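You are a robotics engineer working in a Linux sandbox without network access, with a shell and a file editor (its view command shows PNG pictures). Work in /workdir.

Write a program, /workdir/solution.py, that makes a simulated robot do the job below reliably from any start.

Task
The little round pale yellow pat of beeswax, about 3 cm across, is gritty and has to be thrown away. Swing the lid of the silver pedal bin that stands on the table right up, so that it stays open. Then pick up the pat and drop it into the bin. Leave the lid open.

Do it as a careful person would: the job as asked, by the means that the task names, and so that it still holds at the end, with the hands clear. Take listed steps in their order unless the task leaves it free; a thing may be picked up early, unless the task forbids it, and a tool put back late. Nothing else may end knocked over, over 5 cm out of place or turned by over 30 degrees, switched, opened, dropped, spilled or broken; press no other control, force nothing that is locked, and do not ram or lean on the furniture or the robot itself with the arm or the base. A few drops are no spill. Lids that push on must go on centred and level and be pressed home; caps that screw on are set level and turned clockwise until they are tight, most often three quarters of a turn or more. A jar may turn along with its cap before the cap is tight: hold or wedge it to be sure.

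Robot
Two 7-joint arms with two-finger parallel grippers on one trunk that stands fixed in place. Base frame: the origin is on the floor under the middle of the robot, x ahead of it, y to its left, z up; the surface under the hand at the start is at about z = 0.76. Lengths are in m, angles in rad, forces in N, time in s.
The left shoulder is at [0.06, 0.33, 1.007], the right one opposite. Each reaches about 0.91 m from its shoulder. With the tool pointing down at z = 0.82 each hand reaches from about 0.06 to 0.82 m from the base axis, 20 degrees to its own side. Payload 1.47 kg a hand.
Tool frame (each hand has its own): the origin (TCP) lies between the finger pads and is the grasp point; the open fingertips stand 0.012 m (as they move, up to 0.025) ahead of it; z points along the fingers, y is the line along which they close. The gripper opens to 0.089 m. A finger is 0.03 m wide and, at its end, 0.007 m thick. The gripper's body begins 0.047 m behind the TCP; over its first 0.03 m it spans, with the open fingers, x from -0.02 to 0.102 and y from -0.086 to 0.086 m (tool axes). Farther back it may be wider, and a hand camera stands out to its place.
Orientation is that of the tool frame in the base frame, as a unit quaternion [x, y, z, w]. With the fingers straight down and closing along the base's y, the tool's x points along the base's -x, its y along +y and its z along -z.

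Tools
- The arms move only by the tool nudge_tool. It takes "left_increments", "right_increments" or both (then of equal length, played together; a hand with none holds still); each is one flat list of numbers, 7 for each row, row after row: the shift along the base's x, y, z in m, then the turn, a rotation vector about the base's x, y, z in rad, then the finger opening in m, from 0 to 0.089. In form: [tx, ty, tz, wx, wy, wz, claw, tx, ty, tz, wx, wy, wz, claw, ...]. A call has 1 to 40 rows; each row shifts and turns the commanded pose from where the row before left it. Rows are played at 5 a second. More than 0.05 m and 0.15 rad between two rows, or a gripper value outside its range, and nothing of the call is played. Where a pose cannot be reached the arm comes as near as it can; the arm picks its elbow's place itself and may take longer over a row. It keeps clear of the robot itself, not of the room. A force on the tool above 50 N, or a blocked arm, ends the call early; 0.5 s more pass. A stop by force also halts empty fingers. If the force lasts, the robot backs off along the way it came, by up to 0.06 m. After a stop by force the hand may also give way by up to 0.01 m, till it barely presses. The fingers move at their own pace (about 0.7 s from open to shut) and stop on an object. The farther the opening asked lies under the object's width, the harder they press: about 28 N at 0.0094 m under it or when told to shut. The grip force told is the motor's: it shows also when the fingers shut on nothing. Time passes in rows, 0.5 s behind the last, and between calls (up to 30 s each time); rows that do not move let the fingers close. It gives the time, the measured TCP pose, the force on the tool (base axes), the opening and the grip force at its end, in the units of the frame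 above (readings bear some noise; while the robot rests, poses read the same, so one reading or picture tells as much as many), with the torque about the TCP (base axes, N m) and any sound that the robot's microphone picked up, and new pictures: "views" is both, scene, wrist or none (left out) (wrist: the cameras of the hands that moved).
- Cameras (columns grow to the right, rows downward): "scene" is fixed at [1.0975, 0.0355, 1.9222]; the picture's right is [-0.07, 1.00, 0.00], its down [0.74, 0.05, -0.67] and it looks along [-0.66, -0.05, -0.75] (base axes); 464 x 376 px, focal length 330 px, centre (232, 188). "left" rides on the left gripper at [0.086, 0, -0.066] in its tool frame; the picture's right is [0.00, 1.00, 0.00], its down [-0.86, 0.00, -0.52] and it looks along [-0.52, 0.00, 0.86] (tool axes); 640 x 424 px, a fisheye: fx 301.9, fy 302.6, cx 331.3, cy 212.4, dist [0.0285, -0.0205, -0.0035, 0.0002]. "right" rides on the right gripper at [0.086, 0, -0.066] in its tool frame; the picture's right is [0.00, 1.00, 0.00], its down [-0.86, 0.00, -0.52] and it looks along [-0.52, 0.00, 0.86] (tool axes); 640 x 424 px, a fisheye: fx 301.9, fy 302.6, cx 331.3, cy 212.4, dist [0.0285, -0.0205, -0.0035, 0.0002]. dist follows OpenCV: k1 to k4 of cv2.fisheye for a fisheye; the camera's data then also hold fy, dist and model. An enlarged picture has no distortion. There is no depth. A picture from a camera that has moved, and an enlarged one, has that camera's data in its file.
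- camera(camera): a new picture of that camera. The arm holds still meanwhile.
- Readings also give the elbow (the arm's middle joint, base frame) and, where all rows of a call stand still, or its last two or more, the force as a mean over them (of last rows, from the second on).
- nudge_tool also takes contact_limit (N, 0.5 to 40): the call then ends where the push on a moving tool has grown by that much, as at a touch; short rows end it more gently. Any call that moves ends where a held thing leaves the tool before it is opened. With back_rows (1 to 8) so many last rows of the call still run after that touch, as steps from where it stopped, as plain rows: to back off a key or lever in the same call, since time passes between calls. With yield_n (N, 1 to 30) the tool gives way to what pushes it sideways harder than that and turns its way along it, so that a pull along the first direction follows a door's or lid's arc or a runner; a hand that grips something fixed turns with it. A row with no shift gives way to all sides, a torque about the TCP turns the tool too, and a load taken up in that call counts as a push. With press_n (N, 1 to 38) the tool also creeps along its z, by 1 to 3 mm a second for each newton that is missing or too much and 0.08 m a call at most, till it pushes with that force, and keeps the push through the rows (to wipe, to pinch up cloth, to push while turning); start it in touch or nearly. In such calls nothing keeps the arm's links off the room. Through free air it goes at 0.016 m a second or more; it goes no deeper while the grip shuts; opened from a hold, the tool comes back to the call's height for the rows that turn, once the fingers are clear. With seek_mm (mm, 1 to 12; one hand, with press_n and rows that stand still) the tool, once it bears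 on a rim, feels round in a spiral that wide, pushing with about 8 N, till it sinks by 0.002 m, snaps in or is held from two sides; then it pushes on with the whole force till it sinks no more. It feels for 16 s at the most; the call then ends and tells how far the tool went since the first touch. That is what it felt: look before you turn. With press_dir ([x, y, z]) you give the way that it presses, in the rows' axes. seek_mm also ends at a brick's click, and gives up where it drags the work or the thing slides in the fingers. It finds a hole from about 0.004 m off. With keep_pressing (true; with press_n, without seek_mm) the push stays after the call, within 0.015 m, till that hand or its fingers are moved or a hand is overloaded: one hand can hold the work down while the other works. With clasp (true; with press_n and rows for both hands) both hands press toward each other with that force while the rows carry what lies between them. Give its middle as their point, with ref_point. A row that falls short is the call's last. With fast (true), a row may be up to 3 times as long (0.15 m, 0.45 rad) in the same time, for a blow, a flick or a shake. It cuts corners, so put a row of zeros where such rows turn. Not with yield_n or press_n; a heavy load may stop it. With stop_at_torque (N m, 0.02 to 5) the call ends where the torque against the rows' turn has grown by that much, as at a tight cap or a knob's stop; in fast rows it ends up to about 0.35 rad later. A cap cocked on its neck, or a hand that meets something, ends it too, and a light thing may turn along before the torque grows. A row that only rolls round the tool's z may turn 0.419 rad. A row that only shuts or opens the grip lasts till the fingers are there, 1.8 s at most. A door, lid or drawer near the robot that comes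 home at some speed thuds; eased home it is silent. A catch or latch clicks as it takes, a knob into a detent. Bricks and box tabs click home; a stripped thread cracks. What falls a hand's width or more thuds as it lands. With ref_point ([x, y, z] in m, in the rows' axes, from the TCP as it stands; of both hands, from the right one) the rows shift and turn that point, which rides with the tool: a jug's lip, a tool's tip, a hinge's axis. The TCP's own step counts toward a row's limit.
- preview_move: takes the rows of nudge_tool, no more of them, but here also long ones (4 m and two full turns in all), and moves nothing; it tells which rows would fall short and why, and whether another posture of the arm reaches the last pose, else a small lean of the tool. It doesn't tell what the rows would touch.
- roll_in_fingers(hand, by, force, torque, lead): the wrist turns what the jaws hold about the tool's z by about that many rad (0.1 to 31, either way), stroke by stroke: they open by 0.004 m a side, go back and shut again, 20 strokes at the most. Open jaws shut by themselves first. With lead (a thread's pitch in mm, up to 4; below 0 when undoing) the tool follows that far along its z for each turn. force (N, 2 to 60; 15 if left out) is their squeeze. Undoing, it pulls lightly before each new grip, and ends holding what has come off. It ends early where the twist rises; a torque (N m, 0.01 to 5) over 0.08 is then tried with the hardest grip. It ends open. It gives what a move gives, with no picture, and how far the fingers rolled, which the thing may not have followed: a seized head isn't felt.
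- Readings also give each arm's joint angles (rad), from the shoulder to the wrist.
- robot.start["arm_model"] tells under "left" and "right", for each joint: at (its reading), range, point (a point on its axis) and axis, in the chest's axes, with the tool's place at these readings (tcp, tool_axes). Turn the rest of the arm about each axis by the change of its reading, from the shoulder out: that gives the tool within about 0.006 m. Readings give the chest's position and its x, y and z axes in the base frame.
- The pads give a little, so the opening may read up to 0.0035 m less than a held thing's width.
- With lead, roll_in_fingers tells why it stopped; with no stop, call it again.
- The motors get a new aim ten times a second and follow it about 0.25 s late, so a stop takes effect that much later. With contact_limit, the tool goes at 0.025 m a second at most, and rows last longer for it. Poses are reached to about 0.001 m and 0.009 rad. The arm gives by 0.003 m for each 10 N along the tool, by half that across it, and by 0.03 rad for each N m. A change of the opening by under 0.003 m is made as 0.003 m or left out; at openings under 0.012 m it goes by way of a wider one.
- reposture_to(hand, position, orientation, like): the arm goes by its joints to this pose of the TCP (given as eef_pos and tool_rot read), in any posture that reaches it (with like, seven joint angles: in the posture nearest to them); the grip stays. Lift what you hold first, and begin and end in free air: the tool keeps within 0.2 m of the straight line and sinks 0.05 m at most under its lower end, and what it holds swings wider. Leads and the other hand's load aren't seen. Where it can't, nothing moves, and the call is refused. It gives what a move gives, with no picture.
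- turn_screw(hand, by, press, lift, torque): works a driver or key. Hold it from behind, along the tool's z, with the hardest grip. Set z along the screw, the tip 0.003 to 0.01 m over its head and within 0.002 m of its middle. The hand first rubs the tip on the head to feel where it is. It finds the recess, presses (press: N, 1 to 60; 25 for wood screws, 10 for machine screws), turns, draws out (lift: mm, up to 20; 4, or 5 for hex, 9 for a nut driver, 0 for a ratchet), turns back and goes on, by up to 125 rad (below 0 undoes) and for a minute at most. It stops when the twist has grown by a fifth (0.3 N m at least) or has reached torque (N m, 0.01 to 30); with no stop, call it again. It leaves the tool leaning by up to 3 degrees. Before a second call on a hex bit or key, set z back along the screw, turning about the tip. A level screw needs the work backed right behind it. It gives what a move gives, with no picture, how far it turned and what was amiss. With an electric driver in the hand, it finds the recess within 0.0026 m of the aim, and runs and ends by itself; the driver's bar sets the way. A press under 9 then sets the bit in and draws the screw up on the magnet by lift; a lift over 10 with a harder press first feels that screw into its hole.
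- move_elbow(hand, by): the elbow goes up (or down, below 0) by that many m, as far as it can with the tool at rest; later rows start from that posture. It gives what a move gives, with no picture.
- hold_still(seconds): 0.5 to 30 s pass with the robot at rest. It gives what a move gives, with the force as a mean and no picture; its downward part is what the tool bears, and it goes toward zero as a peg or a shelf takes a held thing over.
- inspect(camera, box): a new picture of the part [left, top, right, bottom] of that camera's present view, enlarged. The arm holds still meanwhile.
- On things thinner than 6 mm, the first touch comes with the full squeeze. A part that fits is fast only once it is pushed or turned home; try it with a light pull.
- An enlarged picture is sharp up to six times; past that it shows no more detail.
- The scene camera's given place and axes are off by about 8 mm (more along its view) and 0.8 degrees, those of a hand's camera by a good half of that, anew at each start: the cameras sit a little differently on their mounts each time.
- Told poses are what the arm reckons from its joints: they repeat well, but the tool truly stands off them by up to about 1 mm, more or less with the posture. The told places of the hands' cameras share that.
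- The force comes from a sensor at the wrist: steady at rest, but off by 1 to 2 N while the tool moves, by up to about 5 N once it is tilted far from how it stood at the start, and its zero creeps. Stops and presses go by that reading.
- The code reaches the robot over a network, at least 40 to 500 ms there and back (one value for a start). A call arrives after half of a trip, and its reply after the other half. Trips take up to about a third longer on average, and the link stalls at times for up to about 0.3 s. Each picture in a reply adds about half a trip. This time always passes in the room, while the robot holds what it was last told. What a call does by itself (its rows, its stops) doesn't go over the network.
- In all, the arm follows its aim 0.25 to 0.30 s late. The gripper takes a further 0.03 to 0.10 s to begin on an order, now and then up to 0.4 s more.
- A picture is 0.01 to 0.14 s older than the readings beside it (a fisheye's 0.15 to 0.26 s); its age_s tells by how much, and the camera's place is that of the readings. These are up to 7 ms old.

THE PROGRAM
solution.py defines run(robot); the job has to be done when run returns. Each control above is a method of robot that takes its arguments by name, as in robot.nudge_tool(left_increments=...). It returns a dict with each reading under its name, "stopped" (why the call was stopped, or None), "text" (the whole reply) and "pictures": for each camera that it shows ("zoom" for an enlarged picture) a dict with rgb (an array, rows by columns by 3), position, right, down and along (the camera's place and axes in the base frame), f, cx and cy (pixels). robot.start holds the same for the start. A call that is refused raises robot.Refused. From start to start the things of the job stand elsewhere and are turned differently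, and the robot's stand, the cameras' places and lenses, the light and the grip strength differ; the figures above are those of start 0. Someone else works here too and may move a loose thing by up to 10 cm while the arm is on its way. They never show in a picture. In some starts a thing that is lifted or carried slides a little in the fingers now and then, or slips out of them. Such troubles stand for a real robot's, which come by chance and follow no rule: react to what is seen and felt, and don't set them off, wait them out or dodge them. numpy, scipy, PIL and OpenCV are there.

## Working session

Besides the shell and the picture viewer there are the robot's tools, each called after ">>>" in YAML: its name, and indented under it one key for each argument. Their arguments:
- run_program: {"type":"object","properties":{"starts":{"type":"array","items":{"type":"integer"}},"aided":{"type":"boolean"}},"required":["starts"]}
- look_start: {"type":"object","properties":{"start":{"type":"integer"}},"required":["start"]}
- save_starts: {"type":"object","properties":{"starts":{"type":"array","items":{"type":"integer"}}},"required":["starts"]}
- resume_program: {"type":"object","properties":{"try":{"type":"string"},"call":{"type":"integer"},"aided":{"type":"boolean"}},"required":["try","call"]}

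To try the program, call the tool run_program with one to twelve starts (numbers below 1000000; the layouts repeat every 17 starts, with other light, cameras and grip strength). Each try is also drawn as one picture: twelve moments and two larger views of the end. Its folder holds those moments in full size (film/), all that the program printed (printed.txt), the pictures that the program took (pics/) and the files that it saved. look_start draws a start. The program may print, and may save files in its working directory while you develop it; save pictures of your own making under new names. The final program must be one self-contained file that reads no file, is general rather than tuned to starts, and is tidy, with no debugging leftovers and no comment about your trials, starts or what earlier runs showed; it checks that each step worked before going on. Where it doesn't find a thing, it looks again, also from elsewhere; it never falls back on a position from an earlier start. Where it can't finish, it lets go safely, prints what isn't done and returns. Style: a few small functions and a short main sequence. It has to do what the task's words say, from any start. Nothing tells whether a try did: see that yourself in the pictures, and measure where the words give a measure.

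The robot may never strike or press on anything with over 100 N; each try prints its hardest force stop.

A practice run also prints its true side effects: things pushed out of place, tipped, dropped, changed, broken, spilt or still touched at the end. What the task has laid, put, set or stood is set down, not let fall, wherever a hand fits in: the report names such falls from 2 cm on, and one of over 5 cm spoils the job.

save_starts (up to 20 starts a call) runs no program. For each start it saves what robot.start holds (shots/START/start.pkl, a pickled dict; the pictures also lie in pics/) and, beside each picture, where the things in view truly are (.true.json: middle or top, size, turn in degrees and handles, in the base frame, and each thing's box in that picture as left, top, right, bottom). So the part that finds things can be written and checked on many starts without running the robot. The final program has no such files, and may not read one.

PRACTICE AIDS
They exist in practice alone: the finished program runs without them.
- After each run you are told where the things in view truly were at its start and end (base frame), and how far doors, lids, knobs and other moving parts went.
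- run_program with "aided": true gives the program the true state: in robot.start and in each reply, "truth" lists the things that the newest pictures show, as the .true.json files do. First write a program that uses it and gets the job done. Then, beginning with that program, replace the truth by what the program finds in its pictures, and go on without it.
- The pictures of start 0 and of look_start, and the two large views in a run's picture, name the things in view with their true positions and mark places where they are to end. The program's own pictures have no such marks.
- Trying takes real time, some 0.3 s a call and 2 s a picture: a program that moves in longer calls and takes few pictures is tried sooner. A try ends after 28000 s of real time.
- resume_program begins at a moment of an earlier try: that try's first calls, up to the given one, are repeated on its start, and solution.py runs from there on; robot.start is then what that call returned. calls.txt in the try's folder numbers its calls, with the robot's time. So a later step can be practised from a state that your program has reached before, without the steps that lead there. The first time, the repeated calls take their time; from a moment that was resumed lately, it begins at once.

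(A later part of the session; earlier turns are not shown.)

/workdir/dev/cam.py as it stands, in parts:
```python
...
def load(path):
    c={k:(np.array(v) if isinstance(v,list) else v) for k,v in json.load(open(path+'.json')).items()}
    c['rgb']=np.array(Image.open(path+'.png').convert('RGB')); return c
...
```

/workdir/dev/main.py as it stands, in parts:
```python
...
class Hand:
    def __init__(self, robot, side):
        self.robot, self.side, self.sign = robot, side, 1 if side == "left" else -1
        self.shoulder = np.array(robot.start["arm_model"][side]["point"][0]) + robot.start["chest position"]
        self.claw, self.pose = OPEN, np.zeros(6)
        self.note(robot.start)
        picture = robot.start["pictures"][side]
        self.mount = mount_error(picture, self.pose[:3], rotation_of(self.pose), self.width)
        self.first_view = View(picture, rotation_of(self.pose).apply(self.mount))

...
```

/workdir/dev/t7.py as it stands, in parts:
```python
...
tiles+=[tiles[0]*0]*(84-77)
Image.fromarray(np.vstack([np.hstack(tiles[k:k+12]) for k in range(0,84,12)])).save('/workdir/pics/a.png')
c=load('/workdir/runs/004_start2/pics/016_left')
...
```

```bash
cd /workdir; grep -v "TRUE pat" runs/008_start2/printed.txt | sed 's/np.float64//g; s/the force on the tool changed.*/TOUCH/' | cut -c1-210 | head -120; grep -n "TRUE pat" runs/008_start2/printed.txt | head -20
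```

```text
   TRUE bin lid -0.0
   TRUE bin ([0.469, 0.003, 0.932], -11.0, 0)
   # bin [0.472, 0.0022, -1.7902] 0.48218048 0.46755475
1 2.5 l 5 [0.2401, 0.4599, 1.2305] [-0.8, -0.3, 0.5] 0.0888 [1.33, -1.15, -0.4, 1.71, -0.6, 2.45, -2.48] 
2 8.0 r 24 [0.4109, -0.2128, 1.1936] [-1.4, -0.5, 0.0] 0.0888 [0.58, -0.84, -0.41, 2.36, 0.39, 0.98, -1.13] 
3 9.0 r 2 [0.4177, -0.2027, 1.1908] [-1.2, -0.4, 0.1] 0.0888 [0.58, -0.84, -0.4, 2.4, 0.48, 0.9, -1.04] 
   # bin [0.4725, 0.005, -1.7629] 0.2545265 0.8102838
6 12.1 r 2 [0.4181, -0.2026, 1.191] [-1.3, -0.9, -0.1] 0.0 [0.58, -0.84, -0.4, 2.4, 0.48, 0.9, -1.04] 
7 13.1 r 2 [0.425, -0.1917, 1.1399] [-1.7, -0.5, 0.0] 0.0 [0.62, -0.83, -0.44, 2.53, 0.53, 0.78, -1.14] 
8 17.2 r 10 [0.4342, -0.151, 1.087] [-0.9, -0.7, 0.0] 0.0 [0.75, -0.75, -0.45, 2.63, 0.65, 0.56, -1.24] 
9 26.8 r 24 [0.4515, -0.0557, 1.2789] [-1.7, -1.2, 0.0] 0.0 [0.74, -0.53, -0.22, 2.09, 0.6, 0.73, -0.85] 
   TRUE bin lid 47.7
10 33.4 r 16 [0.4786, 0.079, 1.3342] [-1.8, -0.2, 0.3] 0.0 [0.93, -0.24, -0.17, 1.87, 0.89, 0.37, -0.97] 
   TRUE bin lid 85.3
11 38.1 r 24 [0.486, 0.1139, 1.3346] [-1.5, -1.7, 0.3] 0.0 [0.95, -0.14, -0.14, 1.78, 0.9, 0.33, -0.96] ["stopped in row 20 (right hand): TOUCH
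   TRUE bin lid 94.0
12 39.5 r 4 [0.4743, 0.0549, 1.3341] [-1.5, -0.6, 0.4] 0.0 [0.92, -0.31, -0.18, 1.93, 0.92, 0.38, -1.02] 
14 42.0 r 2 [0.4742, 0.055, 1.3347] [-1.4, -0.5, 0.4] 0.0888 [0.92, -0.31, -0.18, 1.93, 0.92, 0.38, -1.02] 
15 43.3 r 3 [0.4603, -0.0153, 1.3353] [-1.4, -0.8, 0.2] 0.0888 [0.87, -0.49, -0.23, 2.06, 0.88, 0.48, -1.05] 
   # lid 93.5 0.8731074
18 46.9 r 6 [0.4258, -0.1908, 1.2563] [-1.2, -0.3, 0.2] 0.0888 [0.56, -0.64, -0.34, 2.04, 0.39, 1.18, -0.89] 
19 52.5 r 24 [0.241, -0.4597, 1.2302] [0.3, 0.0, 0.4] 0.0888 [1.01, -1.03, -0.45, 1.75, -0.53, 2.3, -2.75] 
20 53.5 l 2 [0.2403, 0.4601, 1.2304] [0.0, 0.2, 0.4] 0.0888 [1.33, -1.15, -0.41, 1.7, -0.61, 2.45, -2.48] 
   # travel [[0.44, 0.42, 1.05, 0.0, 0.0, 0.0]] 0.16
21 56.3 l 8 [0.4353, 0.4234, 1.0495] [-0.4, 0.2, 0.4] 0.0888 [1.6, -1.31, -0.92, 2.01, -1.01, 2.01, -2.46] 
   # spots [([0.6695, 0.2709], [0.33, 0.03, -0.04, -0.01, 0.06], (0.8)), ([1.016, -0.196], [0.25, 0.08, -0.42, 1.18, 0.8], (5.7)), ([1.0067, 0.4758], [0.23, 0.12, -0.33, -0.65, 1.52], (6.4))]
   # travel [[0.69, 0.34, 0.88, 0.0, -0.0, 1.31]] 0.144
24 61.9 l 11 [0.6868, 0.338, 0.8825] [-0.4, -0.2, 1.0] 0.0888 [2.34, -1.24, -1.64, 1.36, -1.23, 1.58, -1.29] 
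   # spots [([0.6707, 0.2737], [0.37, 0.05, -0.11, -0.05, 0.3], (0.6))]
   # grasp [0.6709, 0.2736, 0.7926, 0.0, -0.0, 0.8727] 0.0314
   # travel [[0.67, 0.27, 0.86, 0.0, 0.0, 0.87]] 0.0888
27 65.9 l 4 [0.6712, 0.2738, 0.863] [-0.3, 0.1, 0.3] 0.0316 [2.39, -1.28, -1.61, 1.45, -1.28, 1.57, -1.57] 
28 67.1 l 3 [0.6707, 0.2735, 0.8268] [-0.3, -0.1, 0.5] 0.0316 [2.39, -1.32, -1.66, 1.48, -1.32, 1.52, -1.57] 
   # spots [([0.6701, 0.2747], [0.25, 0.03, 0.01, -0.12, 0.32], (1.4))]
31 69.7 l 2 [0.6703, 0.2742, 0.8076] [-0.2, 0.2, 0.5] 0.0316 [2.38, -1.35, -1.68, 1.49, -1.34, 1.49, -1.56] 
32 71.8 l 14 [0.6705, 0.2743, 0.7982] [-0.2, 0.9, 0.5] 0.0316 [2.38, -1.36, -1.69, 1.49, -1.35, 1.47, -1.55] ["stopped in row 7 (left hand): TOUCH
33 72.6 l 1 [0.6707, 0.2743, 0.7996] [-0.1, 0.2, 0.3] 0.0316 [2.38, -1.35, -1.69, 1.49, -1.35, 1.48, -1.55] 
34 74.0 l 2 [0.6707, 0.274, 0.7997] [0.1, 0.2, 0.1] 0.0 [2.38, -1.36, -1.69, 1.49, -1.34, 1.47, -1.56] 
35 75.4 l 4 [0.6705, 0.2748, 0.8296] [-0.5, 0.6, 0.1] 0.0 [2.38, -1.32, -1.66, 1.48, -1.31, 1.51, -1.57] 
   # holds 0.0 0.2
38 78.3 l 6 [0.6703, 0.2742, 0.804] [-0.2, 0.5, 0.3] 0.0 [2.38, -1.35, -1.69, 1.49, -1.33, 1.48, -1.56] 
39 79.7 l 2 [0.6704, 0.2742, 0.804] [-0.3, 0.5, 0.3] 0.0308 [2.38, -1.35, -1.69, 1.49, -1.33, 1.48, -1.56] 
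40 81.4 l 5 [0.6704, 0.2732, 0.9005] [-0.3, -0.1, 0.6] 0.0308 [2.4, -1.22, -1.59, 1.41, -1.22, 1.61, -1.6] 
41 82.8 l 2 [0.6706, 0.2737, 0.9005] [-0.3, -0.1, 0.7] 0.0888 [2.4, -1.22, -1.59, 1.4, -1.22, 1.61, -1.6] 
   # travel [[0.44, 0.42, 1.05, 0.0, 0.0, 0.0]] 0.0934
42 85.8 l 10 [0.4342, 0.4238, 1.0504] [-0.5, -0.2, 0.5] 0.0888 [1.58, -1.3, -0.92, 2.01, -1.0, 2.0, -2.47] 
   # spots [([0.6691, 0.2705], [0.33, 0.03, -0.01, -0.01, 0.08], (0.8)), ([1.0157, -0.1972], [0.25, 0.08, -0.4, 1.23, 0.78], (5.8)), ([1.0073, 0.4745], [0.23, 0.12, -0.32, -0.69, 1.6], (6.7))]
   # travel [[0.69, 0.34, 0.88, 0.0, -0.0, 1.31]] 0.1436
45 90.7 l 11 [0.6878, 0.3375, 0.8814] [-0.2, 0.0, -0.1] 0.0888 [2.35, -1.23, -1.66, 1.35, -1.22, 1.57, -1.3] 
   # spots [([0.6706, 0.2732], [0.37, 0.05, -0.12, -0.05, 0.3], (0.6))]
   # grasp [0.6709, 0.2731, 0.7924, 0.0, -0.0, 1.2654] 0.0336
   # travel [[0.67, 0.27, 0.86, 0.0, 0.0, 1.27]] 0.0884
48 93.4 l 2 [0.671, 0.2736, 0.8619] [-0.2, 0.1, 0.0] 0.0332 [2.4, -1.25, -1.65, 1.45, -1.24, 1.54, -1.19] 
49 94.6 l 3 [0.6716, 0.2731, 0.8273] [-0.7, -0.2, 0.3] 0.0332 [2.39, -1.29, -1.69, 1.48, -1.28, 1.48, -1.18] 
   # spots [([0.6704, 0.2748], [0.32, 0.03, -0.06, -0.07, 0.31], (0.6))]
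52 97.2 l 3 [0.6703, 0.273, 0.8071] [0.1, 0.2, 0.4] 0.0332 [2.39, -1.31, -1.71, 1.49, -1.3, 1.46, -1.17] 
53 99.6 l 14 [0.6705, 0.2734, 0.7938] [-0.4, 0.7, 0.4] 0.0332 [2.39, -1.33, -1.73, 1.5, -1.31, 1.44, -1.17] ["stopped in row 9 (left hand): TOUCH
54 100.5 l 1 [0.6707, 0.2732, 0.7951] [-0.3, 0.4, 0.3] 0.0332 [2.39, -1.33, -1.73, 1.5, -1.31, 1.44, -1.17] 
55 101.7 l 2 [0.6707, 0.2732, 0.7951] [-0.5, 0.3, 0.3] 0.0224 [2.39, -1.33, -1.73, 1.5, -1.31, 1.44, -1.17] 
56 103.1 l 4 [0.6702, 0.2735, 0.8257] [-0.2, 0.1, 0.4] 0.0224 [2.39, -1.29, -1.7, 1.48, -1.27, 1.48, -1.18] 
   # holds 0.0224 0.5692
59 105.6 l 4 [0.6695, 0.2732, 0.8999] [0.0, 0.1, 0.4] 0.0224 [2.4, -1.19, -1.62, 1.41, -1.18, 1.58, -1.21] 
   # travel [[0.52, 0.3, 0.9, 0.0, 0.0, 1.57]] 0.0666
60 107.7 l 5 [0.5231, 0.301, 0.9] [-0.6, 0.1, 0.6] 0.0224 [1.87, -1.14, -1.4, 2.08, -1.12, 1.49, -0.74] 
   # travel [[0.52, 0.3, 1.18, 0.3, 0.0, 2.4]] 0.0387
61 109.6 l 10 [0.524, 0.3009, 1.0126] [0.2, 0.0, 0.3] 0.0 [1.79, -1.01, -1.18, 2.0, -0.99, 1.56, -0.45] ['heard: thud', 'stopped in row 5 (left hand): the held thing left the tool; the commanded pose is now the
the left hand did not get to [0.52 0.3  1.18]
62 111.2 l 2 [0.5239, 0.3007, 1.0129] [0.1, -0.3, 0.3] 0.0888 [1.79, -1.01, -1.18, 2.0, -0.99, 1.56, -0.45] 
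   # travel [[0.44, 0.42, 1.05, 0.0, 0.0, 0.0]] 0.0454
63 115.6 l 17 [0.4352, 0.4236, 1.0503] [-0.5, 0.2, 0.5] 0.0888 [1.65, -1.39, -0.88, 2.0, -1.05, 2.08, -2.42] 
   # spots [([0.5232, 0.3017], [0.34, 0.03, -0.04, -0.1, 0.3], (0.5)), ([1.015, -0.1962], [0.25, 0.09, -0.38, 1.31, 0.79], (6.1))]
   # travel [[0.54, 0.37, 0.88, 0.0, -0.0, 1.31]] 0.1349
66 120.2 l 11 [0.5412, 0.3681, 0.882] [-0.3, 0.4, 0.6] 0.0888 [1.84, -1.35, -1.38, 2.0, -1.28, 1.66, -1.1] 
   # spots [([0.5274, 0.3026], [0.34, 0.04, -0.01, -0.13, 0.27], (0.5))]
   # grasp [0.5274, 0.3026, 0.7926, 0.0, -0.0, 1.6581] 0.0308
   # travel [[0.53, 0.3, 0.86, 0.0, 0.0, 1.66]] 0.0715
69 123.2 l 3 [0.5275, 0.3028, 0.8626] [-0.2, 0.2, 0.6] 0.0308 [1.92, -1.32, -1.42, 2.09, -1.28, 1.57, -0.6] 
70 124.5 l 3 [0.5274, 0.3022, 0.8274] [-0.6, -0.2, 0.4] 0.0308 [1.92, -1.36, -1.49, 2.12, -1.35, 1.53, -0.59] 
   # spots [([0.5271, 0.301], [0.34, 0.04, 0.02, -0.09, 0.36], (0.6))]
73 126.9 l 2 [0.5268, 0.3025, 0.8072] [-0.4, 0.5, 0.4] 0.0308 [1.92, -1.38, -1.54, 2.13, -1.38, 1.49, -0.59] 
74 130.3 l 14 [0.5268, 0.3023, 0.785] [-0.6, 0.1, 1.1] 0.0308 [1.92, -1.39, -1.59, 2.13, -1.43, 1.46, -0.57] ["stopped in row 14 (left hand): TOUCH
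75 131.2 l 1 [0.5272, 0.302, 0.786] [-0.2, -0.1, 0.6] 0.0308 [1.92, -1.38, -1.59, 2.13, -1.42, 1.46, -0.57] 
76 132.4 l 2 [0.5271, 0.302, 0.786] [-0.3, -0.1, 0.6] 0.02 [1.92, -1.38, -1.59, 2.13, -1.42, 1.46, -0.57] 
77 133.8 l 4 [0.5269, 0.3033, 0.816] [-0.4, 0.4, 0.3] 0.02 [1.92, -1.35, -1.53, 2.12, -1.36, 1.49, -0.58] 
   # holds 0.02 0.5615
80 136.4 l 5 [0.527, 0.303, 0.9001] [-0.1, 0.0, 0.4] 0.02 [1.92, -1.27, -1.35, 2.05, -1.21, 1.62, -0.61] 
   # travel [[0.52, 0.3, 0.9, 0.0, 0.0, 1.57]] 0.0666
81 137.6 l 1 [0.5235, 0.3005, 0.9003] [0.3, 0.3, 0.4] 0.02 [1.91, -1.28, -1.35, 2.06, -1.21, 1.62, -0.69] 
   # travel [[0.52, 0.3, 1.18, 0.3, 0.0, 2.4]] 0.0382
82 140.9 l 10 [0.524, 0.3008, 1.18] [0.2, 0.6, 0.5] 0.0 [1.83, -0.91, -0.92, 1.7, -0.97, 1.75, -0.01] ['heard: thud', 'stopped in row 10 (left hand): the held thing left the tool; the commanded pose is now the 
the left hand did not get to [0.52 0.3  1.18]
83 142.5 l 2 [0.5241, 0.3009, 1.1803] [-0.1, 0.1, 0.5] 0.0888 [1.83, -0.91, -0.92, 1.7, -0.97, 1.75, -0.01] 
   # travel [[0.44, 0.42, 1.05, 0.0, 0.0, 0.0]] 0.0472
84 148.1 l 23 [0.4366, 0.4222, 1.0489] [0.0, -0.2, 0.0] 0.0888 [1.79, -1.52, -0.8, 1.98, -1.14, 2.24, -2.35] 
   # spots [([0.6073, 0.3001], [0.34, 0.04, -0.08, 0.05, 0.44], (0.9)), ([1.0095, 0.4653], [0.23, 0.12, -0.27, -1.18, 0.75], (5.8)), ([1.0153, -0.1964], [0.25, 0.09, -0.4, 1.23, 0.77], (5.8))]
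   # travel [[0.63, 0.37, 0.88, 0.0, -0.0, 1.31]] 0.1559
87 153.0 l 11 [0.6251, 0.3668, 0.8809] [-0.6, 0.5, 0.4] 0.0888 [2.13, -1.53, -1.3, 1.66, -1.51, 1.84, -1.18] 
   # spots [([0.6104, 0.3017], [0.36, 0.05, -0.05, -0.07, 0.29], (0.4))]
   # grasp [0.6104, 0.3017, 0.7926, 0.0, -0.0, 0.0873] 0.031
   # travel [[0.61, 0.3, 0.86, 0.0, 0.0, 0.09]] 0.1031
90 157.6 l 11 [0.6099, 0.3017, 0.8632] [-0.2, 0.2, 0.3] 0.0308 [2.19, -1.57, -1.31, 1.75, -1.52, 1.82, -2.25] 
91 158.8 l 3 [0.611, 0.301, 0.8272] [-0.3, -0.2, 0.5] 0.0308 [2.18, -1.62, -1.37, 1.77, -1.58, 1.78, -2.26] 
   # spots [([0.6069, 0.3012], [0.28, 0.03, 0.03, -0.02, 0.41], (1.1))]
94 161.2 l 2 [0.61, 0.3016, 0.8072] [-0.5, 0.2, 0.3] 0.0308 [2.16, -1.64, -1.4, 1.78, -1.6, 1.75, -2.26] 
95 164.5 l 14 [0.6109, 0.3019, 0.7863] [0.0, 0.0, 0.9] 0.0308 [2.16, -1.66, -1.44, 1.79, -1.63, 1.72, -2.26] ["stopped in row 13 (left hand): TOUCH
96 165.3 l 1 [0.6109, 0.302, 0.7872] [-0.3, 0.2, 0.5] 0.0308 [2.16, -1.66, -1.44, 1.79, -1.62, 1.72, -2.26] 
97 166.5 l 2 [0.611, 0.3021, 0.7873] [-0.2, 0.0, 0.7] 0.0204 [2.16, -1.66, -1.44, 1.79, -1.62, 1.72, -2.26] 
98 168.0 l 4 [0.6107, 0.3017, 0.8171] [-0.3, 0.2, 0.5] 0.0204 [2.16, -1.61, -1.4, 1.78, -1.57, 1.75, -2.26] 
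   # holds 0.0204 0.3231
101 170.6 l 5 [0.6106, 0.3017, 0.8997] [-0.4, 0.5, 0.4] 0.0204 [2.21, -1.5, -1.28, 1.7, -1.46, 1.85, -2.26] 
   # travel [[0.52, 0.3, 0.9, 0.0, 0.0, 1.57]] 0.0666
102 174.3 l 13 [0.5235, 0.3009, 0.8999] [-0.1, -0.1, 0.7] 0.0204 [1.97, -1.49, -1.25, 2.06, -1.35, 1.81, -0.64] 
   # travel [[0.52, 0.3, 1.18, 0.3, 0.0, 2.4]] 0.0386
103 177.3 l 10 [0.5231, 0.3003, 1.1804] [0.2, 0.1, 0.4] 0.0204 [1.99, -1.07, -0.84, 1.69, -1.13, 1.92, 0.08] 
   # travel [[0.22, 0.26, 1.18, 0.45, 0.05, 2.86], [0.45, -0.03, 1.18, 0.59, 0.11, 3.32]] 0.0093
104 182.3 l 20 [0.4562, -0.0257, 1.1782] [0.3, 0.3, 0.6] 0.0204 [1.57, -0.05, -0.6, 1.65, -0.59, 1.3, 1.23] 
   # mouth [0.4785, 0.008, -1.7629] 0.7876153
107 184.2 l 1 [0.4605, -0.023, 1.1781] [0.0, 0.4, 0.7] 0.0204 [1.56, -0.04, -0.61, 1.64, -0.59, 1.3, 1.23] 
108 187.4 l 6 [0.461, -0.0232, 1.1129] [-0.3, 0.0, 0.5] 0.0204 [1.53, -0.06, -0.59, 1.84, -0.63, 1.15, 1.33] 
   # holds 0.0204 0.3615
2:   TRUE pat of beeswax ([0.669, 0.273, 0.769], -125.0, 0)
38:   TRUE pat of beeswax ([0.669, 0.272, 0.769], -125.0, 0)
40:   TRUE pat of beeswax ([0.669, 0.273, 0.769], -125.0, 0)
61:   TRUE pat of beeswax ([0.669, 0.272, 0.769], -125.0, 0)
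64:   TRUE pat of beeswax ([0.67, 0.272, 0.769], -125.0, 0)
66:   TRUE pat of beeswax ([0.669, 0.272, 0.799], -124.0, 0)
67:   TRUE pat of beeswax ([0.669, 0.272, 0.799], -125.0, 0)
70:   TRUE pat of beeswax ([0.669, 0.272, 0.874], -124.0, 0)
73:   TRUE pat of beeswax ([0.523, 0.3, 0.874], -107.0, 0)
76:   TRUE pat of beeswax ([0.526, 0.302, 0.764], -75.0, 0)
94:   TRUE pat of beeswax ([0.526, 0.302, 0.764], -76.0, 0)
96:   TRUE pat of beeswax ([0.526, 0.303, 0.794], -76.0, 1)
97:   TRUE pat of beeswax ([0.526, 0.303, 0.794], -76.0, 0)
100:   TRUE pat of beeswax ([0.526, 0.303, 0.878], -76.0, 0)
103:   TRUE pat of beeswax ([0.523, 0.3, 0.878], -82.0, 1)
106:   TRUE pat of beeswax ([0.609, 0.301, 0.765], 12.0, 0)
123:   TRUE pat of beeswax ([0.608, 0.301, 0.765], 12.0, 0)
125:   TRUE pat of beeswax ([0.608, 0.3, 0.765], 12.0, 0)
127:   TRUE pat of beeswax ([0.608, 0.3, 0.794], 12.0, 0)
130:   TRUE pat of beeswax ([0.608, 0.3, 0.877], 12.0, 0)
```

```bash
cd /workdir; cat > dev/show.py <<'E'
import sys,pickle,numpy as np,cv2
from PIL import Image
run=sys.argv[1]; start,LOG=pickle.load(open(f'/workdir/runs/{run}/log.pkl','rb'))
pics=[(n,p) for n,name,r,T in LOG for p in r['pictures'].values()]
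want=[int(a) for a in sys.argv[3:]]; sc=float(sys.argv[2])
print([n for n,p in pics])
ims=[]
for n,p in pics:
    if not want or n in want:
        im=cv2.resize(p['rgb'],None,fx=sc,fy=sc,interpolation=cv2.INTER_AREA); cv2.putText(im,str(n),(5,20),0,0.7,(255,0,0),2); ims.append(im)
cols=min(len(ims),int(1450/ims[0].shape[1])); ims+=[ims[0]*0]*(-len(ims)%cols)
Image.fromarray(np.vstack([np.hstack(ims[k:k+cols]) for k in range(0,len(ims),cols)])).save('/workdir/pics/a.png')
E
python3 dev/show.py 008_start2 0.7 5 17 26 30 37 58 106 110 115
```

```text
[5, 17, 23, 26, 30, 37, 44, 47, 51, 58, 65, 68, 72, 79, 86, 89, 93, 100, 106, 110, 115]
```

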